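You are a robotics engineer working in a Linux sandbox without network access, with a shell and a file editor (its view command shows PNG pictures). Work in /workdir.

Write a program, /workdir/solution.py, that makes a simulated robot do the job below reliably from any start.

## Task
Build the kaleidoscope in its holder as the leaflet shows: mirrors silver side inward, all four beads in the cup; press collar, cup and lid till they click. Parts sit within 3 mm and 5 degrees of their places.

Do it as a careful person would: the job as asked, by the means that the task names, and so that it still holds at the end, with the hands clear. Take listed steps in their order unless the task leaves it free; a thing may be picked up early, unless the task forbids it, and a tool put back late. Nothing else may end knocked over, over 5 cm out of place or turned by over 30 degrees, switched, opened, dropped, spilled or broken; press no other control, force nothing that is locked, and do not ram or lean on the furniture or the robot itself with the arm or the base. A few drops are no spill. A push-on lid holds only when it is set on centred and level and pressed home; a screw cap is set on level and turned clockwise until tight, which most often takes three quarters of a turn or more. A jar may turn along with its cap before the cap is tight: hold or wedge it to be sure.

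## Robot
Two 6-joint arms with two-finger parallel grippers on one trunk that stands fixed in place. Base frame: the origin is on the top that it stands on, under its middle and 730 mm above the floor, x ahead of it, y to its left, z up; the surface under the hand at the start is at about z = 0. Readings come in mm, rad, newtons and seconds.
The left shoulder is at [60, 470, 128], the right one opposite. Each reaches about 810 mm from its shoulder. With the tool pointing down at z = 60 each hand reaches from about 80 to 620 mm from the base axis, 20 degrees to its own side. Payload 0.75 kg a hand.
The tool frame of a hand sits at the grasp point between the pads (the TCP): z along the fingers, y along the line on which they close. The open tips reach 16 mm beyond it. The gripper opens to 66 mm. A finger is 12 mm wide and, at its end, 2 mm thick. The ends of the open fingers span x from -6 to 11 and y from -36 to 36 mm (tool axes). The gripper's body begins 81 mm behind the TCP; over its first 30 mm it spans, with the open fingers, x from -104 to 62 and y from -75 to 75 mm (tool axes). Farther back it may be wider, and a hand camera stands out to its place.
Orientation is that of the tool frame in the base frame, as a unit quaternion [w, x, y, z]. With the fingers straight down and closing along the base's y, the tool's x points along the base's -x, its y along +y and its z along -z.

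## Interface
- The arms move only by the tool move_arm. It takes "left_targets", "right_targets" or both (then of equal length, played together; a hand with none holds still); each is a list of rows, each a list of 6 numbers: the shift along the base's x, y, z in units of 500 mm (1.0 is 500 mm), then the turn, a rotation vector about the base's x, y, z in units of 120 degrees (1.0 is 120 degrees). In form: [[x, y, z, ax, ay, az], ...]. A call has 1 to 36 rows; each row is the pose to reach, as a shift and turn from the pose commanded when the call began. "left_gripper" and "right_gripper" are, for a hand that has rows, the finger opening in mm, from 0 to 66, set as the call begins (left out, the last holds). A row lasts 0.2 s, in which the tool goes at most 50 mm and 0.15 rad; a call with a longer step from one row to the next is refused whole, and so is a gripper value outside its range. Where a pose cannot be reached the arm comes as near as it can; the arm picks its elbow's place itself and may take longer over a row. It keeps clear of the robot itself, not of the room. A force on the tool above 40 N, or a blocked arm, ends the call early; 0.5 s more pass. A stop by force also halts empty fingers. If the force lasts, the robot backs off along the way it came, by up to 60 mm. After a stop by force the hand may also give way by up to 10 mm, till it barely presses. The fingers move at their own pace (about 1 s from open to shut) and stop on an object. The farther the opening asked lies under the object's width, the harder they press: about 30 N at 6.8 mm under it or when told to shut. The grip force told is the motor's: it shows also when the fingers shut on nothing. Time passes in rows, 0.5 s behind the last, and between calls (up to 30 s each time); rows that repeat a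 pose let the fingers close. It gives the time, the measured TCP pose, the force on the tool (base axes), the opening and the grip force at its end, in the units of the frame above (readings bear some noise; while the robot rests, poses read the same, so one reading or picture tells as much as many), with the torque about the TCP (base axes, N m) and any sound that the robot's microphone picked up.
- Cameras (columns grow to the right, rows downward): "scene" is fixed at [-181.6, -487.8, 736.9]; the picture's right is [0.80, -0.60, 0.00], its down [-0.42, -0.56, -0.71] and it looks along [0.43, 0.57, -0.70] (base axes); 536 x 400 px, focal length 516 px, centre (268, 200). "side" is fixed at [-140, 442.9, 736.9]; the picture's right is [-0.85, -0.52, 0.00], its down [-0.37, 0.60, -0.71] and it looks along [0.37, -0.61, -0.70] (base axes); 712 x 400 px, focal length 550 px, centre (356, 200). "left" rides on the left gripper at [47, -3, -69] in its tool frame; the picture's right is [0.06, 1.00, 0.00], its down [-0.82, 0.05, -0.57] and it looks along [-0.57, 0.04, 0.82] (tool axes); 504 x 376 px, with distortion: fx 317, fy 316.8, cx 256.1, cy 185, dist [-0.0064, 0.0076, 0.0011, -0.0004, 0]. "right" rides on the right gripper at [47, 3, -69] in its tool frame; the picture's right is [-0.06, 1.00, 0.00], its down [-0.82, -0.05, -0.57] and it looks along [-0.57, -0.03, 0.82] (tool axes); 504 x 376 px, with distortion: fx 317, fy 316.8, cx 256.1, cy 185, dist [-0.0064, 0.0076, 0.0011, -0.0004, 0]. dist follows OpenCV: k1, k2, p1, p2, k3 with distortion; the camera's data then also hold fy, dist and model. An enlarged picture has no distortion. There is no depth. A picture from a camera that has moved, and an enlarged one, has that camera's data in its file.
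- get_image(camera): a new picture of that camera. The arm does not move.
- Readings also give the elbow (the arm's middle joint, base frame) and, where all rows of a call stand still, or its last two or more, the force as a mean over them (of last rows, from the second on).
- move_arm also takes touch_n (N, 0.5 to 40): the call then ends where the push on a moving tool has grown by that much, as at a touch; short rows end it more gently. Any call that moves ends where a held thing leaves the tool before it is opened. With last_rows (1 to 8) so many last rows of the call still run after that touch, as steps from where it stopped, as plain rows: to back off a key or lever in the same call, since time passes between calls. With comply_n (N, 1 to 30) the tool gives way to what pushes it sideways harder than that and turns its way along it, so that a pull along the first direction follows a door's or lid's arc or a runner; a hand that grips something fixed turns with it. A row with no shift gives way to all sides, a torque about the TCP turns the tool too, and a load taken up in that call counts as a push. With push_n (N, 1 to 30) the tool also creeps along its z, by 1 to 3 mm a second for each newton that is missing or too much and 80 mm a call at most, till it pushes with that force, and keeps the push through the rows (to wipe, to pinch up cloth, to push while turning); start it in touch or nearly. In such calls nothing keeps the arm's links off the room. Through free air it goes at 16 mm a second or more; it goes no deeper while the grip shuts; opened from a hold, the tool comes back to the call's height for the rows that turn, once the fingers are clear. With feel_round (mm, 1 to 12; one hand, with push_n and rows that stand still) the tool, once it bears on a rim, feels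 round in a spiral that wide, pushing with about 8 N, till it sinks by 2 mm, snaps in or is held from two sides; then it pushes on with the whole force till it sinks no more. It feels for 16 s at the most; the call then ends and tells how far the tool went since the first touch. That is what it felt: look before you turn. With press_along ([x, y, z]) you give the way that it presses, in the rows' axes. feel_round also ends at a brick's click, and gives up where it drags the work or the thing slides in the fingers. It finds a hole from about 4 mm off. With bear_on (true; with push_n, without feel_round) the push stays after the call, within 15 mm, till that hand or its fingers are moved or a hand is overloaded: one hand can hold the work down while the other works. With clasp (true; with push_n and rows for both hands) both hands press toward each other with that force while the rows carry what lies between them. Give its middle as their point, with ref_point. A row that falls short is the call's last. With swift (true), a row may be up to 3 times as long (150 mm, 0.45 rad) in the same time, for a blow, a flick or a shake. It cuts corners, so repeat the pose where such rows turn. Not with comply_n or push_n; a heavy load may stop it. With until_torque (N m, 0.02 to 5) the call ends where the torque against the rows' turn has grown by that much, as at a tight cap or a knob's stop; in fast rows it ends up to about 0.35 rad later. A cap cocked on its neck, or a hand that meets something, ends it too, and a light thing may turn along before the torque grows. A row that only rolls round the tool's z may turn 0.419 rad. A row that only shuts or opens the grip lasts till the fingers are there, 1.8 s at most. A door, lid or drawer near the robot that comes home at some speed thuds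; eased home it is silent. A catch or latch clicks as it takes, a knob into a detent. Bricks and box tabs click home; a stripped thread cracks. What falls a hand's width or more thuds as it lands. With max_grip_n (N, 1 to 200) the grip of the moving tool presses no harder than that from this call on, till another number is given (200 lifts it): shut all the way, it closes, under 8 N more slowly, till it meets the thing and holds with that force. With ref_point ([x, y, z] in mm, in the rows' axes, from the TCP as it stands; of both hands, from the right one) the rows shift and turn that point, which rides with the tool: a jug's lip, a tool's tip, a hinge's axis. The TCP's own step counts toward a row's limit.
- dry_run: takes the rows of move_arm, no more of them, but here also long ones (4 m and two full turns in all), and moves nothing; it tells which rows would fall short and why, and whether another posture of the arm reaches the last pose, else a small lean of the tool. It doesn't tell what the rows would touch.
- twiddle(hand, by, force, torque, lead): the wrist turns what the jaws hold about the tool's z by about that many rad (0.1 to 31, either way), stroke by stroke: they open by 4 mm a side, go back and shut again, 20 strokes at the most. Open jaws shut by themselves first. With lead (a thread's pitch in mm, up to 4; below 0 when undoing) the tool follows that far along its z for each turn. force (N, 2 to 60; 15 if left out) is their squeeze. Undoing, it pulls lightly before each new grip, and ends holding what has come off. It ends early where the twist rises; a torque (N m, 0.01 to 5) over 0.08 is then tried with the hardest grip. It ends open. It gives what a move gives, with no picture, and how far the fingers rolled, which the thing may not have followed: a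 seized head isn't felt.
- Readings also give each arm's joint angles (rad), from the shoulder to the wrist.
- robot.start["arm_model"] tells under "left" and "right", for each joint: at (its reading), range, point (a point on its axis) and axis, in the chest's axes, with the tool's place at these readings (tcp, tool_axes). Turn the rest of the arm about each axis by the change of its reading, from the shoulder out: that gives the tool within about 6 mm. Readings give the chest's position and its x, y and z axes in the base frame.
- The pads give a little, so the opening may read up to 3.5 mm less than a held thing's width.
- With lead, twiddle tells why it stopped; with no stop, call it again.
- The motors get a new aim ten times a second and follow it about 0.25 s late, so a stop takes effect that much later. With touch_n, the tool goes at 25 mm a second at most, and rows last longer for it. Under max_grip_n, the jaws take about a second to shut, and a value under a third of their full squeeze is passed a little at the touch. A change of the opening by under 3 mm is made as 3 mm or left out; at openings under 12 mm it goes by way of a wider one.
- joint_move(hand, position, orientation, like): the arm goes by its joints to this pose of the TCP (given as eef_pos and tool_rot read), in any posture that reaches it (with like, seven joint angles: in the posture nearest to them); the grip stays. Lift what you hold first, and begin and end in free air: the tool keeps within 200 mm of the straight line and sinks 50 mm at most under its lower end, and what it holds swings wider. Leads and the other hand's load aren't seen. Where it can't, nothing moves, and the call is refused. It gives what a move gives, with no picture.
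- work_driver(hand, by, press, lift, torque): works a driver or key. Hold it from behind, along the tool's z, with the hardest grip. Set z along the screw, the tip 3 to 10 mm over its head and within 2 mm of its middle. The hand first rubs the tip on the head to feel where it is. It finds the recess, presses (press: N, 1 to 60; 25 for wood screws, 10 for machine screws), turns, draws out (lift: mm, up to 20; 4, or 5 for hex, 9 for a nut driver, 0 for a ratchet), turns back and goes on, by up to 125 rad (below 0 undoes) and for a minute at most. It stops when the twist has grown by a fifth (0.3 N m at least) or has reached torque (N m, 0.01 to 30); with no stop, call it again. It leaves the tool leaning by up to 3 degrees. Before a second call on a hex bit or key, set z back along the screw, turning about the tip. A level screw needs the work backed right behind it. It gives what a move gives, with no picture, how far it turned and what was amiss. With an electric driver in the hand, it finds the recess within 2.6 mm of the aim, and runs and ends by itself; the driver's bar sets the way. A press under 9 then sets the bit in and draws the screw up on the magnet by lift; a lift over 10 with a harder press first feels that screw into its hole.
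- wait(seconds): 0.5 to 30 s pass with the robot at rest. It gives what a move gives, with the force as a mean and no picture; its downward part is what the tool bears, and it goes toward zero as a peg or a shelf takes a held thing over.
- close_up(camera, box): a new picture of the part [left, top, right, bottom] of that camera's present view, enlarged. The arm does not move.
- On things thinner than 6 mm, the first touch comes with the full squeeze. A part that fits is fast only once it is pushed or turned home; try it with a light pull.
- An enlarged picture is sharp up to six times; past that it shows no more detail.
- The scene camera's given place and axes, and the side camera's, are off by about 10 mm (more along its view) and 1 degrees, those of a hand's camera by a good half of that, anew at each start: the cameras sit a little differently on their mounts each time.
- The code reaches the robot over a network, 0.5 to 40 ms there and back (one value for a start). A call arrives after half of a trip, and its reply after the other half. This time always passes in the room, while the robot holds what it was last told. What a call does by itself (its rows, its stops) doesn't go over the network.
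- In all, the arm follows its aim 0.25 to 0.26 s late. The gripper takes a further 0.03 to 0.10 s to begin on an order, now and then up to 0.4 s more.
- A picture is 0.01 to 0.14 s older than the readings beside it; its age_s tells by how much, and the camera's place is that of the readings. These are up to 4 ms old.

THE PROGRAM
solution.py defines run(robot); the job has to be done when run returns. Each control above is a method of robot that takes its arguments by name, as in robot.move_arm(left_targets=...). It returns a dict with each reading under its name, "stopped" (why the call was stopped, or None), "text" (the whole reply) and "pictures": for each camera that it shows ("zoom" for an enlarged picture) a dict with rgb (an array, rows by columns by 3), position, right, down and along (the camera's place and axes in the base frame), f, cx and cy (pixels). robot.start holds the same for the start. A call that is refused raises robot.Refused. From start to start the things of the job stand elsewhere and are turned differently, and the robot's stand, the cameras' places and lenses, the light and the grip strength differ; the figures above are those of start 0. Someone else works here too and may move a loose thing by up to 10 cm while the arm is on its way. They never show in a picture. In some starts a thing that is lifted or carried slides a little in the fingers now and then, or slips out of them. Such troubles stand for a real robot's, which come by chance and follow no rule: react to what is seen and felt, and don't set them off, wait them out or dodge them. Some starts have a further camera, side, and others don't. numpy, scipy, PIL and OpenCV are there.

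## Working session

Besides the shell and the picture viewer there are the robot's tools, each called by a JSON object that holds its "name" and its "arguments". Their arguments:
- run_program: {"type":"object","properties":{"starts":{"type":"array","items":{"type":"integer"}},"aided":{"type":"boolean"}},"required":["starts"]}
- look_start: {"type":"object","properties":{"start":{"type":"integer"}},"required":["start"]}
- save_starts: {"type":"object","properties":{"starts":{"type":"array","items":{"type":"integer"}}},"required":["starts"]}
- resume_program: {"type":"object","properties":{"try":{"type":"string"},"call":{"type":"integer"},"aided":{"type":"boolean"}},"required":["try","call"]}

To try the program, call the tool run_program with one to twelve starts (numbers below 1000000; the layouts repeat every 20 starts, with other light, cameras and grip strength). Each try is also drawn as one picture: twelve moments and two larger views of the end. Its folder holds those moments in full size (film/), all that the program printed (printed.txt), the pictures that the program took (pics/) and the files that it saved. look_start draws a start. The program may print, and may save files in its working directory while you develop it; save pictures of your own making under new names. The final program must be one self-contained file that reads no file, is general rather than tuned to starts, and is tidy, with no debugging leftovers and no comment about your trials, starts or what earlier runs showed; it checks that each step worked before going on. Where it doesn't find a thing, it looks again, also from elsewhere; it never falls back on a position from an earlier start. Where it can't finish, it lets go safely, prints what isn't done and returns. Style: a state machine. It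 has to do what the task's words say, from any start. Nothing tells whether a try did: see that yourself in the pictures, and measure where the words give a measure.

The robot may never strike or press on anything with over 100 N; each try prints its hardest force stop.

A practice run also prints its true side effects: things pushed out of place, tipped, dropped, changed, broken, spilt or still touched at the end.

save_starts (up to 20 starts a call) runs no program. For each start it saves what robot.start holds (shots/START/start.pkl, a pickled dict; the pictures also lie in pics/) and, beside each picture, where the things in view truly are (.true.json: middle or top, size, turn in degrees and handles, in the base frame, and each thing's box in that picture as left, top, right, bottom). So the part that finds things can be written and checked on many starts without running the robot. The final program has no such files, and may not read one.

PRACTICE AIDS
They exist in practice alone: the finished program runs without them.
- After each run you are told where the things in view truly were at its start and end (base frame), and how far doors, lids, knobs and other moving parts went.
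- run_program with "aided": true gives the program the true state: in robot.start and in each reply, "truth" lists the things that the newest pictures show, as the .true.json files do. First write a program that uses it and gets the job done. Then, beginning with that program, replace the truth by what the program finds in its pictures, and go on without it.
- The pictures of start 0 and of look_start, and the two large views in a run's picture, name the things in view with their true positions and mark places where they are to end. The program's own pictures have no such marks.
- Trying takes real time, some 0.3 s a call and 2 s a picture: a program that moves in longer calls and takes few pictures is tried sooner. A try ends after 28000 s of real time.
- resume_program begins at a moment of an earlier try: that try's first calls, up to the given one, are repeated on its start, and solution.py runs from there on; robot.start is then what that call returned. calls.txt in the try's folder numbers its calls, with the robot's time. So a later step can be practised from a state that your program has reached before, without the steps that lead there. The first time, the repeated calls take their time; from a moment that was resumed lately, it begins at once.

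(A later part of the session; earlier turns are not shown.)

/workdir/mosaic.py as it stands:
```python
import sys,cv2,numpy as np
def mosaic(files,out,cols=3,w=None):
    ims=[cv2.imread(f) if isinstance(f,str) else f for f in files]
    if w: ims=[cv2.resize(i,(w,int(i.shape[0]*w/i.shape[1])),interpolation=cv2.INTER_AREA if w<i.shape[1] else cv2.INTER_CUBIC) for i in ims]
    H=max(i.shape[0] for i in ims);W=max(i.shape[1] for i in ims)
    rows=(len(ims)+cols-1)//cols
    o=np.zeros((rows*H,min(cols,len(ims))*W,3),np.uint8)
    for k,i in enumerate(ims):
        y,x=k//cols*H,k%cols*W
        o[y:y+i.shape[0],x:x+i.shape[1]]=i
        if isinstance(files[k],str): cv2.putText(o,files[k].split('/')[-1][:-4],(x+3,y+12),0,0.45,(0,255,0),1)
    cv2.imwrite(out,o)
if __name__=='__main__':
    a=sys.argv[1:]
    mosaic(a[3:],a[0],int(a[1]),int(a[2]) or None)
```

```bash
cd /workdir; ls; ls src dev; wc -l src/*; cat src/a_geometry.py; cat src/b_edges.py
```

```text
build.py
dev
dev_list.py
devlib.py
dv.py
mosaic.py
old
pics
runs
shots
solution.py
src
start0
dev:
an_parts.py
an_parts2.py
an_rings.py
common.py
poses6.pkl
z1.py
z2.py
z3.py

src:
a_geometry.py
b_edges.py
c_kit.py
d_arm.py
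   79 src/a_geometry.py
  244 src/b_edges.py
  108 src/c_kit.py
  281 src/d_arm.py
  712 total
"""Builds the bead kaleidoscope: mirrors, collar, cup, beads, lid.

The arms' readings are off by degrees, so every picture of a hand camera is fitted to a model of
the kit. Those fits train a model of each arm's true pose, and all fine moves are aimed with it.
Lengths are in mm, angles in rad, and a pose is a 4 x 4 matrix.
"""
import copy
from collections import namedtuple

import cv2
import numpy as np
from scipy.optimize import least_squares
from scipy.spatial.transform import Rotation

X, Y, Z = np.eye(3)
DEG = np.pi / 180


# ---------------------------------------------------------------- geometry

def unit(v):
    v = np.asarray(v, float)
    return v / np.maximum(np.linalg.norm(v, axis=-1, keepdims=True), 1e-12)


def rot(vector):
    return cv2.Rodrigues(np.array(vector, float))[0]


def rotvec(matrix):
    return Rotation.from_matrix(matrix).as_rotvec()


def pose(position=(0, 0, 0), rotation=np.eye(3)):
    out = np.eye(4)
    out[:3, :3], out[:3, 3] = rotation, position
    return out


def inv(a):
    return pose(-a[:3, :3].T @ a[:3, 3], a[:3, :3].T)


def carry(a, points):
    return np.asarray(points, float) @ a[:3, :3].T + a[:3, 3]


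def shifted(a, shift):
    return pose(a[:3, 3] + shift, a[:3, :3])


def nudged(a, step):
    """The pose after a shift and a turn about its own origin, both in the outer axes."""
    return pose(a[:3, 3] + step[:3], rot(step[3:6]) @ a[:3, :3])


def gap(a, b):
    """The step that nudges b to a."""
    return np.r_[a[:3, 3] - b[:3, 3], rotvec(a[:3, :3] @ b[:3, :3].T)]


def swing(a, b):
    """The least rotation that takes direction a to direction b."""
    axis = np.cross(unit(a), unit(b))
    return rot(unit(axis) * np.arctan2(np.linalg.norm(axis), unit(a) @ unit(b)))


def angle_between(a, b):
    return float(np.arccos(np.clip(unit(a) @ unit(b), -1, 1)))


def heading(angle):
    angle = np.asarray(angle, float)
    return np.stack([np.cos(angle), np.sin(angle), 0 * angle], -1)


def weights(shift, turn):
    """Information matrix of a pose known to that many mm and rad (one number or three each)."""
    return np.diag(1 / np.r_[np.broadcast_to(shift, 3), np.broadcast_to(turn, 3)] ** 2.0)


# ---------------------------------------------------------------- fitting edge models to pictures

# Samples of a model's edges: place, direction, a vector across the edge, and the least change of
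# log colour that is expected across it (a direction in RGB, zero for any change).
Edges = namedtuple("Edges", "point along across colour tag")
Fit = namedtuple("Fit", "pose info found share error")

BLUER = np.array([-1.0, 0.0, 1.0])
BRIGHTER = np.ones(3) / 3
ANY = np.zeros(3)


def join(parts):
    return Edges(*(np.concatenate(column) for column in zip(*parts)))


def pick(edges, keep):
    return Edges(*(column[keep] for column in edges))


def make_edges(point, along, across, colour, tag):
    spread = [np.broadcast_to(np.asarray(v, float), point.shape) for v in (along, across, colour)]
    return Edges(point, *spread, np.full(len(point), tag))


def line(a, b, across, colour=ANY, step=4.0, tag=0):
    a, b = np.asarray(a, float), np.asarray(b, float)
    count = max(2, int(np.linalg.norm(b - a) / step))
    share = (np.arange(count)[:, None] + 0.5) / count
    return make_edges(a + share * (b - a), unit(b - a), across, colour, tag)


def ring(radius, z, colour=ANY, count=72, tag=0):
    out = heading((np.arange(count) + 0.5) * 2 * np.pi / count)
    return make_edges(radius * out + z * Z, np.cross(Z, out), out, colour, tag)


def faces_eye(edges, eye):
    return np.sum((eye - edges.point) * edges.across, 1) > 0


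def cylinder_outline(radius, low, high, eye, colour=ANY, count=72, step=3.0, tag=0):
    """The outline of an upright cylinder seen from above: far top rim, near foot and flanks."""
    top, foot = ring(radius, high, colour, count, tag), ring(radius, low, colour, count, tag + 1)
    parts = [pick(top, ~faces_eye(top, eye)), pick(foot, faces_eye(foot, eye))]
    distance = np.hypot(eye[0], eye[1])
    if distance > 1.15 * radius:
        for side in (-1, 1):
            out = heading(np.arctan2(eye[1], eye[0]) + side * np.arccos(radius / distance))
            parts.append(line(radius * out + low * Z, radius * out + high * Z, out, colour, step, tag + 2))
    return join(parts)


def box_outline(low, high, eye, colour, step=3.0, blank=None):
    """The border of a box's faces that the eye sees; the face with the normal blank does not count."""
    middle, half = (np.asarray(high, float) + low) / 2, (np.asarray(high, float) - low) / 2
    normals = np.r_[np.eye(3), -np.eye(3)]
    shown = [(eye - middle) @ n > half @ np.abs(n) and not np.array_equal(n, blank) for n in normals]
    parts = []
    for face, face_shown in zip(normals, shown):
        for beside, beside_shown in zip(normals, shown):
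            if face_shown and not beside_shown and face @ beside == 0:
                centre, along = middle + half * (face + beside), half * np.cross(face, beside)
                parts.append(line(centre - along, centre + along, beside, colour, min(step, np.linalg.norm(along) / 2)))
    return join(parts)


def behind_cylinder(points, eye, centre, radius, low, high):
    """Which points an upright cylinder hides from the eye."""
    ray = eye - points
    rise = np.where(np.abs(ray[:, 2]) < 1e-6, 1e-6, ray[:, 2])
    ends = np.sort([(low - points[:, 2]) / rise, (high - points[:, 2]) / rise], 0).clip(0, 1)
    start = points[:, :2] - np.asarray(centre)[:2]
    nearest = -np.sum(start * ray[:, :2], 1) / np.maximum(np.sum(ray[:, :2] ** 2, 1), 1e-9)
    passing = start + nearest.clip(*ends)[:, None] * ray[:, :2]
    return (ends[1] > ends[0]) & (np.linalg.norm(passing, axis=1) < radius)


def behind_box(points, eye, low, high):
    ray = eye - points
    ray = np.where(np.abs(ray) < 1e-6, 1e-6, ray)
    ends = np.sort([(np.asarray(low) - points) / ray, (np.asarray(high) - points) / ray], 0)
    return np.maximum(ends[0].max(1), 0) < np.minimum(ends[1].min(1), 1)


class View:
    """A picture without distortion, and the pose of its camera (x right, y down, z along)."""

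    def __init__(self, picture):
        rgb = picture["rgb"]
        self.f, self.cx, self.cy = picture["f"], picture["cx"], picture["cy"]
        if picture.get("dist") is not None:
            lens = np.array([[self.f, 0, self.cx], [0, picture["fy"], self.cy], [0, 0, 1]])
            ideal = np.array([[self.f, 0, self.cx], [0, self.f, self.cy], [0, 0, 1]])
            maps = cv2.initUndistortRectifyMap(lens, np.array(picture["dist"]), None, ideal,
                                               rgb.shape[1::-1], cv2.CV_32FC1)
            rgb = cv2.remap(rgb, *maps, cv2.INTER_LINEAR, borderMode=cv2.BORDER_REPLICATE)
        self.rgb = rgb.astype(np.float32)
        self.height, self.width = rgb.shape[:2]
        axes = np.array([picture[k] for k in ("right", "down", "along")]).T
        self.pose = pose(picture["position"], Rotation.from_matrix(axes).as_matrix())
        self.free = np.ones(rgb.shape[:2], np.uint8)

    def pixels(self, local):
        """Pixels of points given in the camera's axes; a pixel's middle has whole numbers."""
        depth = np.maximum(local[..., 2:], 1.0)
        return self.f * local[..., :2] / depth + (self.cx - 0.5, self.cy - 0.5)

    def project(self, points):
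        return self.pixels(carry(inv(self.pose), points))

    def rays(self, pixels):
        flat = (np.asarray(pixels, float) - (self.cx - 0.5, self.cy - 0.5)) / self.f
        return unit(np.concatenate([flat, np.ones_like(flat[..., :1])], -1)) @ self.pose[:3, :3].T

    def on_level(self, pixels, z):
        rays = self.rays(pixels)
        return self.pose[:3, 3] + rays * (z - self.pose[2, 3]) / np.minimum(rays[..., 2:], -1e-3)

    def sees(self, pixels, margin=3):
        u, v = pixels[..., 0], pixels[..., 1]
        inside = (u > margin) & (u < self.width - 1 - margin) & (v > margin) & (v < self.height - 1 - margin)
        rows, columns = v.clip(0, self.height - 1).astype(int), u.clip(0, self.width - 1).astype(int)
        return inside & (self.free[rows, columns] > 0)


def sample(image, pixels):
    flat = np.asarray(pixels, np.float32).reshape(-1, pixels.shape[-2], 2)
    out = cv2.remap(image, flat, None, cv2.INTER_LINEAR, borderMode=cv2.BORDER_REPLICATE)
    return out.reshape(pixels.shape[:-1] + image.shape[2:])


def log_colour(rgb):
    return np.log(np.maximum(rgb, 0) + 12)


def edges_in_view(model, place, view):
    """The model's edge samples that the view shows, with their pixels and normals there."""
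    local = inv(view.pose) @ place
    edges = model(inv(local)[:3, 3])
    points = carry(local, edges.point)
    pixels = view.pixels(points)
    along = view.pixels(carry(local, edges.point + 0.1 * edges.along)) - pixels
    across = view.pixels(carry(local, edges.point + 0.1 * edges.across)) - pixels
    normals = unit(along)[:, ::-1] * (1, -1)
    normals *= np.where(np.sum(normals * across, 1) < 0, -1, 1)[:, None]
    keep = (points[:, 2] > 15) & view.sees(pixels) & (np.linalg.norm(along, axis=1) * points[:, 2] > 0.015 * view.f)
    return pick(edges, keep), pixels[keep], normals[keep]


def edge_candidates(view, edges, pixels, normals, reach, contrast, most=4):
    """Offsets along each normal, in pixels, of the steps in the picture that may be that edge."""
    reach = int(np.ceil(reach)) + 4
    offsets = np.arange(-reach, reach + 1.0)
    beside = np.arange(-3, 4.0)[:, None, None, None] * (normals[:, ::-1] * (1, -1))[:, None]
    spots = pixels[:, None] + offsets[:, None] * normals[:, None]
    profile = sample(view.rgb, spots + beside).mean(0)
    slope = np.zeros_like(profile)
    slope[:, 2:-2] = (2 * (profile[:, 3:-1] - profile[:, 1:-3]) + profile[:, 4:] - profile[:, :-4]) / 3
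    size = np.linalg.norm(slope, axis=2) / np.sqrt(3)
    change = log_colour(profile[:, 6:] + profile[:, 5:-1]) - log_colour(profile[:, :-6] + profile[:, 1:-5])
    fitting = np.where(edges.colour.any(1)[:, None], np.sum(change * edges.colour[:, None], 2), 1.0)
    middle, before, after = size[:, 3:-3], size[:, 2:-4], size[:, 4:-2]
    peak = (middle > before) & (middle >= after) & (middle > contrast) & (fitting > 0.012 * contrast)
    peak &= view.sees(spots[:, 3:-3])
    strength = np.where(peak, np.sqrt(middle) * np.minimum(fitting, 0.3), 0)
    where = offsets[3:-3] + 0.5 * (before - after) / np.minimum(before - 2 * middle + after, -1e-6)
    best = np.argsort(-strength, 1)[:, :most]
    strength = np.take_along_axis(strength, best, 1)
    return np.take_along_axis(where, best, 1), strength / np.maximum(strength[:, :1], 1e-9)


def edge_rows(view, place, points, normals):
    """Each sample's pixel position along its normal, and its slope with a nudge of the pose."""
    arms = points @ place[:3, :3].T
    local = carry(inv(view.pose), arms + place[:3, 3])
    pull = np.c_[normals, -np.sum(normals * local[:, :2], 1) / local[:, 2]] * view.f / local[:, 2:]
    pull = pull @ view.pose[:3, :3].T
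    return np.sum(view.pixels(local) * normals, 1), np.c_[pull, np.cross(arms, pull)]


def fit_pose(model, views, guess, prior, reaches=(8, 3), contrast=6.0, anchor=None):
    """The pose at which a model's edges lie best on those of the views.

    model gives the edges seen from an eye in its own axes; prior is the information on anchor.
    """
    place, anchor = guess, guess if anchor is None else anchor
    info, misses = prior, np.zeros(0)
    for reach in reaches:
        seen = []
        for view in views:
            edges, pixels, normals = edges_in_view(model, place, view)
            if len(pixels):
                offsets, strength = edge_candidates(view, edges, pixels, normals, reach, contrast)
                seen.append((view, edges.point, normals, offsets + np.sum(pixels * normals, 1)[:, None], strength))
        if not seen:
            return Fit(place, prior, 0, 0.0, np.inf)
        for blur in np.geomspace(reach / 2, max(0.6, reach / 5), 5):
            info, pull, misses = prior.copy(), prior @ gap(anchor, place), []
            for view, points, normals, targets, strength in seen:
                at, rows = edge_rows(view, place, points, normals)
                off = targets - at[:, None]
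                belief = strength * np.exp(-0.5 * (off / blur) ** 2)
                belief /= belief.sum(1, keepdims=True) + 0.03
                scale = 1 / max(blur, 1.0) ** 2
                info += scale * rows.T @ (rows * belief.sum(1)[:, None])
                pull += scale * rows.T @ np.sum(belief * off, 1)
                misses.append(np.where(strength > 0, np.abs(off), np.inf).min(1))
            place = nudged(place, np.linalg.solve(info, pull))
    misses = np.concatenate(misses)
    close = misses[misses < 1.2]
    error = float(np.sqrt(np.mean(close ** 2))) if len(close) else np.inf
    return Fit(place, info - prior, len(close), len(close) / len(misses), error)


def slope_maps(view, blur):
    """The slopes of log colour to the right and downward."""
    smooth = log_colour(cv2.GaussianBlur(view.rgb, (0, 0), blur))
    return [cv2.Sobel(smooth, cv2.CV_32F, *order, scale=blur * 2.5 / 8) for order in ((1, 0), (0, 1))]


def aim_candidates(model, place, view, span, twist, count=3):
    """Turns of the camera, up to span across its view and twist about it, that match the model best."""
    edges, pixels, normals = edges_in_view(model, place, view)
    if len(pixels) < 20:
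        return []
    keep = np.unique(np.linspace(0, len(pixels) - 1, 220).astype(int))
    edges, normals = pick(edges, keep), normals[keep]
    local = carry(inv(view.pose) @ place, edges.point)
    across = np.arange(-span, span + 1e-6, 3.0 / view.f)
    turns = np.stack(np.meshgrid(across, across, np.arange(-twist, twist + 1e-6, 1.25 * DEG)), -1).reshape(-1, 3)
    maps, scores = slope_maps(view, 2.5), []
    for some in np.array_split(turns, len(turns) // 2000 + 1):
        spots = view.pixels(np.einsum("tij,nj->tni", Rotation.from_rotvec(some).as_matrix(), local))
        change = sum(np.einsum("tnc,nc->tn", sample(m, spots), edges.colour * normals[:, [k]]) for k, m in enumerate(maps))
        scores.append(np.sum(change.clip(-0.1, 0.3) * view.sees(spots), 1))
    scores, out = np.concatenate(scores), []
    for _ in range(count):
        best = turns[np.argmax(scores)]
        out.append(view.pose @ pose(rotation=rot(-best)))
        scores[np.linalg.norm((turns - best) * (1, 1, 0.4), axis=1) < 12 / view.f] = -np.inf
    return out
```

```bash
cd /workdir; cat src/c_kit.py; cat src/d_arm.py
```

```text
# ---------------------------------------------------------------- the kit
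# Kit axes: the origin is on the table under the holder, z is up and the mirror stands lie toward +y.

BOARD_LOW, BOARD_HIGH = np.array([-120.0, -230.0, 0.0]), np.array([80.0, 230.0, 12.0])
MAT_LOW, MAT_HIGH = np.array([-112.5, -222.7, 12.0]), np.array([72.6, -46.4, 12.15])
BOARD_TOP = BOARD_HIGH[2]
HOLDER_RADIUS, HOLDER_TOP = 36.25, 38.0
TUBE_RADIUS, TUBE_BORE, TUBE_TOP = 25.15, 22.55, 103.9
STANDS = [np.array([30.0, y, BOARD_TOP]) for y in (75, 135, 195)]
STAND_LOW, STAND_HIGH = np.array([-8.5, -20.3, 0.0]), np.array([8.5, 20.3, 20.4])


def rectangle_sides(low, high):
    corners = np.array([[low[0], low[1], 0], [high[0], low[1], 0], [high[0], high[1], 0], [low[0], high[1], 0]])
    return zip(corners, np.roll(corners, -1, 0), (-Y, X, Y, -X))


def kit_edges(eye, capped=False):
    """Board, mat, stands, holder and tube; a capped tube does not show its rim."""
    parts = []
    for a, b, out in rectangle_sides(BOARD_LOW, BOARD_HIGH):
        level = Z * (0 if (eye - a) @ out > 0 else BOARD_TOP)
        parts.append(line(a + level, b + level, out, BLUER, 5))
    for a, b, out in rectangle_sides(MAT_LOW, MAT_HIGH):
        parts.append(line(a + Z * MAT_HIGH[2], b + Z * MAT_HIGH[2], out, (BRIGHTER - BLUER) / 3, 4))
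    for stand in STANDS:
        outline = box_outline(stand + STAND_LOW, stand + STAND_HIGH, eye, BRIGHTER)
        parts.append(pick(outline, outline.point[:, 2] < BOARD_TOP + STAND_HIGH[2] - 0.1))
    flat = join(parts)
    hidden = behind_cylinder(flat.point, eye, (0, 0), HOLDER_RADIUS + 2, 0, HOLDER_TOP + 2)
    for stand in STANDS:
        hidden |= behind_box(flat.point, eye, stand + STAND_LOW + 0.2, stand + STAND_HIGH - 0.2)
    low = join([pick(flat, ~hidden), cylinder_outline(HOLDER_RADIUS, BOARD_TOP, HOLDER_TOP, eye, BRIGHTER)])
    low = pick(low, ~behind_cylinder(low.point, eye, (0, 0), TUBE_RADIUS + 2, 0, TUBE_TOP + 2))
    tube = cylinder_outline(TUBE_RADIUS, HOLDER_TOP + 4, TUBE_TOP, eye, -BLUER)
    edges = join([low, pick(tube, tube.tag != 1), ring(TUBE_BORE, TUBE_TOP, BLUER)])
    if capped:
        edges = pick(edges, ~behind_cylinder(edges.point, eye, (0, 0), 30, 86, 150))
    return edges


def search_kit(view):
    """The kit's pose in the view's outer axes, by a search over the reachable part of the table."""
    maps = slope_maps(view, max(2.0, 5.0 * view.f / np.linalg.norm(view.pose[:3, 3] - 200 * X)))
    places = np.stack(np.meshgrid(np.arange(90, 420, 8.0), np.arange(-240, 241, 8.0), [0.0]), -1).reshape(-1, 3)
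    eye, found = view.pose[:3, 3] - 200 * X, []
    for yaw in np.arange(-180, 180, 3) * DEG:
        turn = rot(Z * yaw)
        edges = kit_edges(eye @ turn)
        edges = pick(edges, np.arange(len(edges.tag)) % 6 == 0)
        points = places[:, None] + edges.point @ turn.T
        pixels = view.project(points)
        middle = len(places) // 2
        along = unit(view.project(points[middle] + edges.along @ turn.T) - pixels[middle])
        across = view.project(points[middle] + edges.across @ turn.T) - pixels[middle]
        normals = along[:, ::-1] * (1, -1)
        normals *= np.sign(np.sum(normals * across, 1))[:, None]
        change = sum(np.einsum("tnc,nc->tn", sample(m, pixels), edges.colour * normals[:, [k]]) for k, m in enumerate(maps))
        scores = np.sum(change.clip(-0.05, 0.3) * view.sees(pixels), 1)
        found.append((scores.max(), pose(places[scores.argmax()], turn)))
    found.sort(key=lambda item: -item[0])
    fits = [fit_pose(kit_edges, [view], guess, weights((30, 30, 12), (1.5 * DEG, 1.5 * DEG, 5 * DEG)), (12, 6, 3))
            for _, guess in found[:5]]
    return max(fits, key=lambda fit: fit.found)


# ---------------------------------------------------------------- the hand
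# Tip axes: the tool's axes, with the origin midway between the ends of the fingers.

TIP = pose((3.1, 0, 16))
FINGER_OUTER = np.array([4.92, 1.8, 0.14]), np.array([0.2, 0.444, -1])
FINGER_INNER = np.array([-4.92, -0.09, -0.1]), np.array([-0.363, 0.102, -1])


def finger_corners(opening, side, outer, inner):
    """A finger's outline: back along its outer edge, the two corners of its end, back along its inner edge."""
    corners = [FINGER_OUTER[0] + outer * FINGER_OUTER[1], FINGER_OUTER[0], FINGER_OUTER[0] * (1, 0, 1),
               FINGER_INNER[0], FINGER_INNER[0] + inner * FINGER_INNER[1]]
    return (np.array(corners) + Y * opening / 2) * (1, side, 1)


def finger_edges(opening):
    parts = []
    for side in (-1, 1):
        a, b, c, d, e = finger_corners(opening, side, 36, 50)
        parts += [line(a, b + 0.04 * (a - b), X, BRIGHTER, 1.0),
                  line(c + 0.1 * (d - c), d + 0.1 * (c - d), -side * Y, BRIGHTER, 0.4),
                  line(d + 0.06 * (e - d), e, -side * Y, BRIGHTER, 1.3)]
    return join(parts)


def fit_mount(views, opening, nominal):
    """The camera's true pose in tip axes, from the fingers, which stay dark in all views."""
    view = copy.copy(views[0])
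    view.rgb, view.pose, view.free = np.max([v.rgb for v in views], 0), nominal, np.ones_like(view.free)
    edges = finger_edges(opening)
    shown, _, normals = edges_in_view(lambda eye: edges, np.eye(4), view)
    across, deep = np.arange(-15, 15.1, 0.75), np.arange(-24, 24.1, 1.5)
    shifts = np.stack(np.meshgrid(across, across, deep), -1).reshape(-1, 3) @ nominal[:3, :3].T
    maps, scores = [m.mean(2) for m in slope_maps(view, 2.0)], []
    for some in np.array_split(shifts, 8):
        spots = view.project(some[:, None] + shown.point[::3])
        scores.append(sum(sample(m, spots) * normals[::3, k] for k, m in enumerate(maps)).clip(-0.1, 0.5).sum(1))
    guess = pose(shifts[np.concatenate(scores).argmax()])
    fit = fit_pose(lambda eye: edges, [view], guess, weights(20, 0.5 * DEG), (6, 3, 2), anchor=np.eye(4))
    return inv(fit.pose) @ nominal, fit


# ---------------------------------------------------------------- one arm

JOINTS = [0, 1, 3, 4, 5, 6]
FRICTION_BAND = np.array([2.0, 14.0, 5.0, 3.0, 2.5, 1.5]) * 1e-3
ELBOW_LIMIT = 535.0


class Chain:
    """The arm as its motors read it, in the base frame."""

    def __init__(self, start, hand):
        model = start["arm_model"][hand]
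        chest = pose(start["chest position"], np.array(start["chest axes"]).T)
        self.home = np.array(model["at"])[JOINTS]
        self.limits = np.array(model["range"])[JOINTS]
        self.points = carry(chest, np.array(model["point"])[JOINTS])
        self.axes = unit(np.array(model["axis"])[JOINTS] @ chest[:3, :3].T)
        self.tool = chest @ pose(model["tcp"], Rotation.from_matrix(np.array(model["tool_axes"]).T).as_matrix())

    def forward(self, joints, end=np.eye(4)):
        """The pose of a frame fixed to the tool, and its slope with the joints."""
        link, axes, points = np.eye(4), np.empty((6, 3)), np.empty((6, 3))
        for j, (axis, point) in enumerate(zip(self.axes, self.points)):
            axes[j], points[j] = link[:3, :3] @ axis, link[:3, :3] @ point + link[:3, 3]
            turn = rot(axis * (joints[j] - self.home[j]))
            link = link @ pose(point - turn @ point, turn)
        place = link @ self.tool @ end
        return place, np.r_[np.cross(axes, place[:3, 3] - points).T, axes.T]

    def elbow(self, joints):
        point = self.points[2]
        for j in (1, 0):
            point = self.points[j] + rot(self.axes[j] * (joints[j] - self.home[j])) @ (point - self.points[j])
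        return point


def solve_joints(forward, target, joints):
    """Newton's method; None where the target is out of reach."""
    scale = np.array([1, 1, 1, 200, 200, 200.0])
    for _ in range(40):
        place, slope = forward(joints)
        miss, slope = gap(target, place) * scale, slope * scale[:, None]
        if np.abs(miss).max() < 0.02:
            return joints
        step = np.linalg.solve(slope.T @ slope + 4 * np.eye(6), slope.T @ miss)
        joints = joints + step * min(1, 0.5 / np.abs(step).max())
    return None


class TrueArm:
    """Where the fingertips truly are in kit axes, learnt from pictures.

    The terms are the stand's pose, the tip's pose on the wrist, and each joint's offset, sag and
    gain. What they leave over is taken as a smooth function of the joints.
    """

    SPREAD = np.r_[[20] * 3, np.array([1, 1, 4]) * DEG, [1.5] * 3, [0.4 * DEG] * 3,
                   [2.5 * DEG] * 6, [0.7 * DEG] * 6, [0.4 * DEG] * 6]
    REST = np.r_[[0.4] * 3, [0.12 * DEG] * 3] ** 2
    NOISE = np.r_[[0.12] * 3, [0.04 * DEG] * 3] ** 2
    REST_RANGE = np.array([0.25, 0.25, 0.4, 0.3, 0.4, 1.0])

    def __init__(self, chain, stand):
        self.chain, self.stand = chain, stand
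        self.terms = np.zeros(30)
        self.seen, self.rest = [], np.zeros((0, 6))

    def base(self):
        return nudged(self.stand, self.terms[:6])

    def by_terms(self, joints):
        """The tip's pose, and its slopes with the joints and with the terms."""
        _, _, offset, sag, gain = self.terms.reshape(5, 6)
        lever, travel = self.chain.forward(joints)[1][2] / 300, joints - self.chain.home
        base = self.base()
        place, slope = self.chain.forward(joints + offset + sag * lever + gain * travel, nudged(TIP, self.terms[6:12]))
        place, slope = base @ place, np.kron(np.eye(2), base[:3, :3]) @ slope
        by_stand = np.eye(6)
        by_stand[:3, 3:] = np.cross(np.eye(3), place[:3, 3] - base[:3, 3]).T
        return place, slope, np.c_[by_stand, np.kron(np.eye(2), place[:3, :3]), slope, slope * lever, slope * travel]

    def elbow(self, joints):
        return carry(self.base(), self.chain.elbow(joints + self.terms[12:18]))

    def likeness(self, joints):
        known = np.array([seen[0] for seen in self.seen]).reshape(-1, 6)
        return np.exp(-0.5 * np.sum(((known - joints) / self.REST_RANGE) ** 2, 1))

    def forward(self, joints):
        place, slope, _ = self.by_terms(joints)
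        return nudged(place, self.likeness(joints) @ self.rest), slope

    def learn(self, joints, place, info):
        spread = np.linalg.inv(info + weights(30, 0.1)) + np.diag(self.NOISE)
        self.seen = self.seen[:8] + self.seen[8:][-50:] + [(joints, place, spread)]
        together = np.kron([self.likeness(seen[0]) for seen in self.seen], np.diag(self.REST))
        for k, seen in enumerate(self.seen):
            together[6 * k:6 * k + 6, 6 * k:6 * k + 6] += seen[2]
        trust = np.linalg.inv(together)
        for _ in range(3 if len(self.seen) < 6 else 1):
            guesses = [self.by_terms(seen[0]) for seen in self.seen]
            miss = np.concatenate([gap(seen[1], guess[0]) for seen, guess in zip(self.seen, guesses)])
            slope = np.concatenate([guess[2] for guess in guesses])
            step = np.linalg.solve(slope.T @ trust @ slope + np.diag(self.SPREAD ** -2.0),
                                   slope.T @ trust @ miss - self.terms / self.SPREAD ** 2)
            self.terms = self.terms + step
        self.rest = (trust @ (miss - slope @ step)).reshape(-1, 6) * self.REST


class Arm:
    """Moves one hand to true poses of its fingertips, against the friction of the joints."""

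    def __init__(self, robot, hand):
        self.robot, self.hand = robot, hand
        self.chain = Chain(robot.start, hand)
        self.true = TrueArm(self.chain, np.eye(4))
        self.read(robot.start)
        self.command = self.chain.forward(self.joints)[0]
        self.lag = np.zeros(6)
        self.mount = inv(self.command @ TIP) @ View(robot.start["pictures"][hand]).pose
        self.sounds = []

    def read(self, reply):
        self.reply = reply
        joints = np.array(reply[self.hand + "_joint angles"])[JOINTS]
        place, slope = self.chain.forward(joints)
        miss = reply[self.hand + "_eef_pos"] - place[:3, 3]
        self.joints = joints + np.linalg.solve(slope[:3].T @ slope[:3] + 300.0 ** 2 * np.eye(6), slope[:3].T @ miss)
        self.opening = reply[self.hand + "_gripper_width"]
        self.force = np.array(reply.get(self.hand + "_mean force", reply[self.hand + "_contact_force"]))

    def tip(self):
        return self.true.forward(self.joints)[0]

    def posture_for(self, target):
        """Joints that put the tip there, with the elbow up and the wrist not flipped, or None."""
        local = inv(self.true.base()) @ target
        wrist = local[:3, 3] - 216 * local[:3, 2] - self.chain.points[0]
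        out = self.chain.points[4] - self.chain.points[0]
        seed = np.array([0, 0.4, 1.2, 0, 1.55, 0])
        seed[0] = self.chain.home[0] + self.chain.axes[0][2] * np.angle(complex(*wrist[:2]) / complex(*out[:2]))
        place, slope = self.chain.forward(seed)
        seed[5] = np.clip(Rotation.from_matrix(place[:3, :3].T @ local[:3, :3]).as_euler("ZYX")[0]
                          * np.sign(slope[3:, 5] @ place[:3, 2]), -3, 3)
        joints = solve_joints(self.true.forward, target, seed)
        if joints is None:
            return None
        joints[5] = (joints[5] + np.pi) % (2 * np.pi) - np.pi
        inside = np.all(joints > self.chain.limits[:, 0] + 0.08) and np.all(joints < self.chain.limits[:, 1] - 0.08)
        bent = joints[2] > 0.5 and joints[4] > 0.25
        return joints if inside and bent and self.true.elbow(joints)[1] < ELBOW_LIMIT else None

    def send(self, places, hold=1, **options):
        """Plays commanded poses of the TCP, split into calls; returns why it was stopped, if it was."""
        dense, last = [], self.command
        for place in places:
            step = gap(place, last)
            count = int(max(np.linalg.norm(step[:3]) / 45, np.linalg.norm(step[3:]) / 0.14)) + 1
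            dense += [nudged(last, step * k / count) for k in range(1, count + 1)]
            last = place
        dense += [last] * hold
        while dense:
            steps = [gap(place, self.command) for place in dense[:36]]
            count = next((k for k, step in enumerate(steps) if np.linalg.norm(step[3:]) > 2), len(steps))
            rows = [(step / np.repeat([500, 120 * DEG], 3)).tolist() for step in steps[:count]]
            reply = self.robot.move_arm(**{self.hand + "_targets": rows}, **options)
            self.command, dense = dense[count - 1], dense[count:]
            self.read(reply)
            if reply["stopped"]:
                self.command, self.lag = self.chain.forward(self.joints)[0], np.zeros(6)
                return reply["stopped"]
        return None

    def anchor(self):
        """Gives the present command anew as a whole pose, so that later rows start from a known one."""
        turn = Rotation.from_matrix(self.command[:3, :3]).as_quat()
        self.read(self.robot.joint_move(hand=self.hand, position=self.command[:3, 3].tolist(),
                                        orientation=np.roll(turn, 1).tolist(), like=self.reply[self.hand + "_joint angles"]))

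    def commanded_joints(self):
        joints = solve_joints(self.chain.forward, self.command, self.joints)
        return self.joints - self.lag if joints is None else joints

    def follow(self, postures, hold=1, **options):
        """Goes through the postures, leading each joint by its friction."""
        places, last = [], self.joints
        lead, way, run = self.commanded_joints() - self.joints + self.lag, np.zeros(6), np.zeros(6)
        for joints in postures:
            step = joints - last
            run = np.where(run * step < 0, 0, run) + step
            way = np.where(np.abs(run) > 0.4 * FRICTION_BAND, np.sign(run), way)
            lead = np.where(way != 0, way * FRICTION_BAND, lead.clip(-FRICTION_BAND, FRICTION_BAND))
            places.append(self.chain.forward(joints - self.lag + lead)[0])
            last = joints
        stopped = self.send(places, hold, **options)
        if not stopped:
            miss = self.joints - last
            self.lag += np.where((np.abs(run) > 1.5 * FRICTION_BAND) | (miss * way > 0), 0.6, 0.3) * miss
        return stopped

    def line_to(self, target, step=12.0, **options):
        start = self.tip()
        whole = gap(target, start)
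        count = int(max(np.linalg.norm(whole[:3]) / step, np.linalg.norm(whole[3:]) / 0.1)) + 1
        postures = [self.joints]
        for k in range(1, count + 1):
            postures.append(solve_joints(self.true.forward, nudged(start, whole * k / count), postures[-1]))
            if postures[-1] is None:
                return "out of reach"
        return self.follow(postures[1:], **options)

    def sweep_to(self, goal):
        """Takes the tip straight to its place in that posture, while the joints turn evenly."""
        start, end = self.tip()[:3, 3], self.true.forward(goal)[0][:3, 3]
        count = int(max(np.linalg.norm(end - start) / 30, np.abs(goal - self.joints).max() / 0.13)) + 1
        postures = []
        for share in np.arange(1, count + 1) / count:
            joints = self.joints + share * (goal - self.joints)
            place = pose(start + share * (end - start), self.true.forward(joints)[0][:3, :3])
            straight = solve_joints(self.true.forward, place, joints)
            postures.append(joints if straight is None or straight[2] < 0.5 else straight)
        return self.follow(postures)

    def grip(self, opening, **options):
        return self.send([self.command], hold=5, **{self.hand + "_gripper": float(opening)}, **options)

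    def picture(self, middle=None, size=None):
        """A view from the hand's camera; with a middle and a size in mm, a close-up of that spot."""
        camera = self.tip() @ self.mount
        if middle is None:
            view = View(self.robot.get_image(camera=self.hand)["pictures"][self.hand])
        else:
            whole = View(self.robot.start["pictures"][self.hand])
            whole.pose = camera
            shape = np.array([whole.width, whole.height], float)
            half = shape * np.clip(size * whole.f / carry(inv(camera), middle)[2] / whole.height, 1 / 6, 1) / 2
            centre = np.clip(whole.project(middle), half, shape - half)
            box = np.r_[centre - half, centre + half].round().tolist()
            view = View(self.robot.close_up(camera=self.hand, box=box)["pictures"]["zoom"])
        view.joints, view.opening = self.joints, self.opening
        self.place_view(view)
        return view

    def place_view(self, view, margin=0.7):
        """Gives a view of this hand its pose in kit axes, and masks the fingers in it."""
        view.pose, view.free = self.mount, np.ones_like(view.free)
        for side in (-1, 1):
            corners = finger_corners(view.opening, side, 36, 62)
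            corners += margin * np.array([[1, 0, 1], [1, 0, 1], [1, -side, 1], [0, -side, 0], [0, -side, 0]])
            outline = view.project(np.r_[corners, [corners[-1] + 150 * side * Y, corners[0] + 150 * side * Y]])
            cv2.fillPoly(view.free, [outline.round().astype(np.int32)], 0)
        view.pose = self.true.forward(view.joints)[0] @ self.mount

    def learn_from(self, view, capped=False):
        """Fits the kit in a view of this hand, and so corrects the view's pose and the arm's model."""
        def model(eye):
            return kit_edges(eye, capped)

        def attempt(camera, prior, reaches):
            view.pose = camera
            fit = fit_pose(model, [view], np.eye(4), prior, reaches)
            return fit, inv(fit.pose) @ camera

        expected, trained = view.pose, len(self.true.seen) >= 3
        tries = [attempt(expected, weights(3, 0.7 * DEG), (7, 3))] if trained else []
        if not trained or tries[0][0].share < 0.55:
            view.pose = expected
            aims = aim_candidates(model, np.eye(4), view, (3 if self.true.seen else 10) * DEG, 5 * DEG)
            tries += [attempt(aim, weights(30, 5 * DEG), (14, 7, 3)) for aim in aims]
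        fit, camera = max(tries, key=lambda item: item[0].found, default=(None, None))
        view.pose = expected
        if fit is None or fit.found < 60 or fit.share < 0.5:
            return None
        tip = camera @ inv(self.mount)
        about_tip = np.eye(6)
        about_tip[:3, 3:] = np.cross(tip[:3, 3], np.eye(3)).T
        self.true.learn(view.joints, tip, about_tip.T @ fit.info @ about_tip / 0.6 ** 2)
        self.place_view(view)
        return fit
```

```bash
cd /workdir; cat dv.py; cat dev/common.py; cat dev/z3.py; cat build.py
```

```text
import glob,pickle,sys,time,os
for f in sorted(glob.glob('/workdir/src/[a-y]_*.py')): exec(compile(open(f).read(),f,'exec'))
np.set_printoptions(precision=2,suppress=True,linewidth=200)
from mosaic import mosaic
def draw(view,items,scale=2,text=''):
    im=cv2.resize(view.rgb.clip(0,255).astype(np.uint8)[:,:,::-1],None,fx=scale,fy=scale,interpolation=cv2.INTER_CUBIC)
    for model,place in items:
        e,px,n=edges_in_view(model,place,view)
        if len(px)==0: continue
        off,st=edge_candidates(view,e,px,n,3,3.0)
        miss=np.where(st>0,np.abs(off),9).min(1)
        for p,m in zip(px,miss):
            cv2.circle(im,tuple(np.round(((p+.5)*scale-.5)*16).astype(int)),12,(0,255,0) if m<1.2 else (0,0,255),-1,cv2.LINE_AA,4)
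    cv2.putText(im,text,(3,28),0,0.5,(0,255,255),1)
    return im
def bundle(builder,G,names,groups,iters=(5,3,2,2),prior=None,contrast=6.0,extra=False,verbose=True):
    """groups: list of [views, place]; builder(eye,g). Refines G[names] and each place."""
    prior=weights(30,5*DEG) if prior is None else prior
    for reach in iters:
        n=len(names)+(3 if extra else 0); H=np.eye(n)*0.05; b=np.zeros(n); tags={}; fits=[]
        for gr in groups:
            f=fit_pose(lambda eye:builder(eye,G),gr[0],gr[1],prior,(reach,2),contrast); gr[1]=f.pose; fits.append(f)
            RR=[];DD=[];OO=[];WW=[]
            for v in gr[0]:
                e,px,nm=edges_in_view(lambda eye:builder(eye,G),gr[1],v)
                if len(px)==0: continue
                off,st=edge_candidates(v,e,px,nm,reach,contrast)
                k=np.argmax(st*np.exp(-.5*(off/(reach/1.5))**2),1); o=off[np.arange(len(k)),k]; ok=st[np.arange(len(k)),k]>0
                at,rows=edge_rows(v,gr[1],e.point,nm); D=np.zeros((len(at),n))
                for j,name in enumerate(names):
                    g=dict(G); g[name]+=1e-5
                    e2,px2,_=edges_in_view(lambda eye:builder(eye,g),gr[1],v)
                    if len(px2)==len(px): D[:,j]=np.sum((px2-px)*nm,1)/1e-5
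                if extra: D[:,-3]=np.sum((px-(v.cx,v.cy))*nm,1)/100; D[:,-2:]=nm
                D[np.abs(D).max(1)>1e3]=0
                w=ok/(1+(o/(reach/3))**2)**2
                RR.append(rows);DD.append(D);OO.append(o);WW.append(w)
                for t,a,c in zip(e.tag,o,ok): tags.setdefault(t,[]).append(a if c else np.nan)
            if not RR: continue
            rows,D,o,w=map(np.concatenate,(RR,DD,OO,WW))
            A=np.linalg.inv(rows.T@(rows*w[:,None])+prior); C=D.T@(rows*w[:,None])
            H+=D.T@(D*w[:,None])-C@A@C.T; b+=D.T@(w*o)-C@A@(rows.T@(w*o))
        d=np.linalg.solve(H,b)
        for j,name in enumerate(names): G[name]+=d[j]
    if verbose:
        sd=0.4*np.sqrt(np.diag(np.linalg.inv(H)))
        print(' '.join(f'{k}={G[k]:.2f}({s:.2f})' for k,s in zip(names,sd)), d[len(names):])
        print(' '.join(f'{t}:n{len(a)},{np.mean(np.abs(a)<1.2):.2f},{np.nanmedian(a):+.2f},{np.nanmedian(np.abs(a)):.2f}|' for t,a in sorted(tags.items())))
    return fits
def load(run):
    D=pickle.load(open(f'/workdir/runs/{run}/log.pkl','rb')); V=[]
    for d in D['log']:
        v=View.__new__(View); v.__dict__.update(d); v.rgb=d['rgb'].astype(np.float32); V.append(v)
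    D['views']=V
    return D
def ortho(v,origin,ax,ay,half,res,gain=1.0,grid=5):
    hx,hy=np.broadcast_to(half,2)
    a=np.arange(-hx,hx,1/res); b=np.arange(-hy,hy,1/res)
    P=np.array(origin,float)+a[None,:,None]*np.array(ax,float)-b[:,None,None]*np.array(ay,float)
    im=(255*(sample(v.rgb,v.project(P))*gain/255).clip(0,1)**0.7).astype(np.uint8)[:,:,::-1].copy()
    for g in np.arange(-(hx//grid)*grid,hx,grid):
        for h in np.arange(-(hy//grid)*grid,hy,grid):
            cv2.circle(im,(int((g+hx)*res),int((h+hy)*res)),2 if g==0 or h==0 else 1,(0,255,0),-1)
    return im
class Fake:
    def __init__(s,start): s.start=start
def recal(D,model=None):
    """relearn both arms from all wide views, tube views first; re-place all views"""
    arms={}
    for h in('left','right'):
        a=Arm(Fake(D['start']),h); d=D['arms'][h]; a.mount=d['mount']; a.true.stand=d['stand']; arms[h]=a
        vs=[v for v in D['views'] if v.hand==h and v.width==504 and v.f<330]
        vs=vs[1:]+vs[:1]
        for v in vs:
            a.place_view(v); a.learn_from(v)
        for v in D['views']:
            if v.hand==h: a.place_view(v)
    D['A']=arms
    return D
def truth_of(D,name):
    O=np.array([t for t in D['truth'] if t['name']=='kaleidoscope tube'][0]['centre'])*(1,1,0)
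    return [(np.array(t['centre'])-O,t) for t in D['truth'] if t['name']==name]


import pickle, time
np.set_printoptions(precision=2,suppress=True,linewidth=200)
DOWN=np.diag([-1.,1,-1])
LOG=[]
def keep(tag,arm,view):
    d=dict(view.__dict__); d['rgb']=view.rgb.round().astype(np.uint8); d['tag']=tag; d['hand']=arm.hand
    LOG.append(d); return view
def looking(arm,spot,dist,yaw,tilt):
    """tip pose whose camera looks at spot; tilt = angle of view from vertical"""
    R=rot(Z*yaw*DEG)@rot(Y*(35-tilt)*DEG)@DOWN
    cam=pose(rotation=R)@arm.mount
    return pose(np.array(spot)-cam[:3,2]*dist-cam[:3,3],R)
def go(arm,target,safe=175):
    q=arm.posture_for(target)
    if q is None: return False
    here=arm.tip()
    if here[2,3]<safe-5: arm.line_to(shifted(here,Z*(safe-here[2,3])),step=25)
    if target[2,3]<safe:
        q2=arm.posture_for(shifted(target,Z*(safe-target[2,3])))
        if q2 is None: return False
        s=arm.sweep_to(q2); s=s or arm.line_to(target,step=20)
    else: s=arm.sweep_to(q)
    e=gap(target,arm.tip())
    print('go',arm.hand,target[:3,3],'err',e[:3],e[3:]/DEG,'lag',arm.lag*1e3,s or '')
    return True
MOVES=[]
_send=Arm.send
def send(self,places,hold=1,**o):
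    q0=self.joints; path=[]; q=q0
    for p in places[-8:]:
        q=solve_joints(self.chain.forward,p,q if q is not None else q0); path.append(q)
    r=_send(self,places,hold,**o)
    MOVES.append(dict(hand=self.hand,q0=q0,path=path,q=self.joints,hold=hold,o=o,stop=r,F=self.force,M=self.reply[self.hand+'_moment'],w=self.opening))
    return r
Arm.send=send
def all_truth(robot):
    truth={}
    for c in ('scene','side'):
        try: r=robot.get_image(camera=c)
        except robot.Refused: continue
        for t in r['truth']: truth[(t['name'],tuple(t['centre']))]=t
    for t in robot.start['truth']: truth.setdefault((t['name'],tuple(t['centre'])),t)
    return list(truth.values())
def dump(robot,arms,**k):
    pickle.dump(dict(log=LOG,moves=MOVES,arms={h:dict(mount=a.mount,terms=a.true.terms,stand=a.true.stand,seen=a.true.seen,rest=a.true.rest) for h,a in arms.items()},start={k:v for k,v in robot.start.items()},**k),open('log.pkl','wb'))
def run(robot):
    kit=search_kit(View(robot.start['pictures']['scene'])).pose
    kit=pose(kit[:3,3]*(1,1,0),rot(Z*rotvec(kit[:3,:3])[2]))
    arms={h:Arm(robot,h) for h in('left','right')}
    for a in arms.values(): a.true.stand=inv(kit)
    park={h:inv(kit)@pose((270,s*390,230),DOWN) for h,s in(('left',1),('right',-1))}
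    for h,a in arms.items():
        a.sweep_to(a.posture_for(park[h])); a.anchor(); a.lag*=0
    truth=all_truth(robot)
    for h,s in(('left',1),('right',-1)):
        a=arms[h]; views=[]
        for spot,dist,yaw,tilt in[((-10,50),330,90,22),((30,110),330,150,20),((-10,170),300,80,8),((-60,120),330,20,15),((-20,130),320,-45,22)]:
            T=looking(a,(spot[0],s*spot[1],12),dist,-s*yaw,tilt); q=a.posture_for(T)
            if q is None: print('no',h,spot); continue
            st=a.sweep_to(q); views.append(a.picture())
            if st: print(st)
        m,fit=fit_mount(views,views[0].opening,a.mount)
        print('mount',gap(m,a.mount)[:3],fit.found,fit.share); a.mount=m; out=[]
        for v in views:
            a.place_view(v); before=v.pose; f=a.learn_from(v); keep('over',a,v)
            out.append(f and (f.found,round(f.share,2),round(float(np.linalg.norm(gap(v.pose,before)[:3])),1)))
        print(out)
        a.sweep_to(a.posture_for(a.true.base()@kit@park[h]))
    dump(robot,arms,truth=truth)
import glob,sys
parts=sorted(glob.glob('/workdir/src/[a-y]_*.py'))+sys.argv[1:]
open('/workdir/solution.py','w').write(''.join(open(f).read() for f in parts))
compile(open('/workdir/solution.py').read(),'solution.py','exec')
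print('built',len(open('/workdir/solution.py').readlines()),'lines')
```

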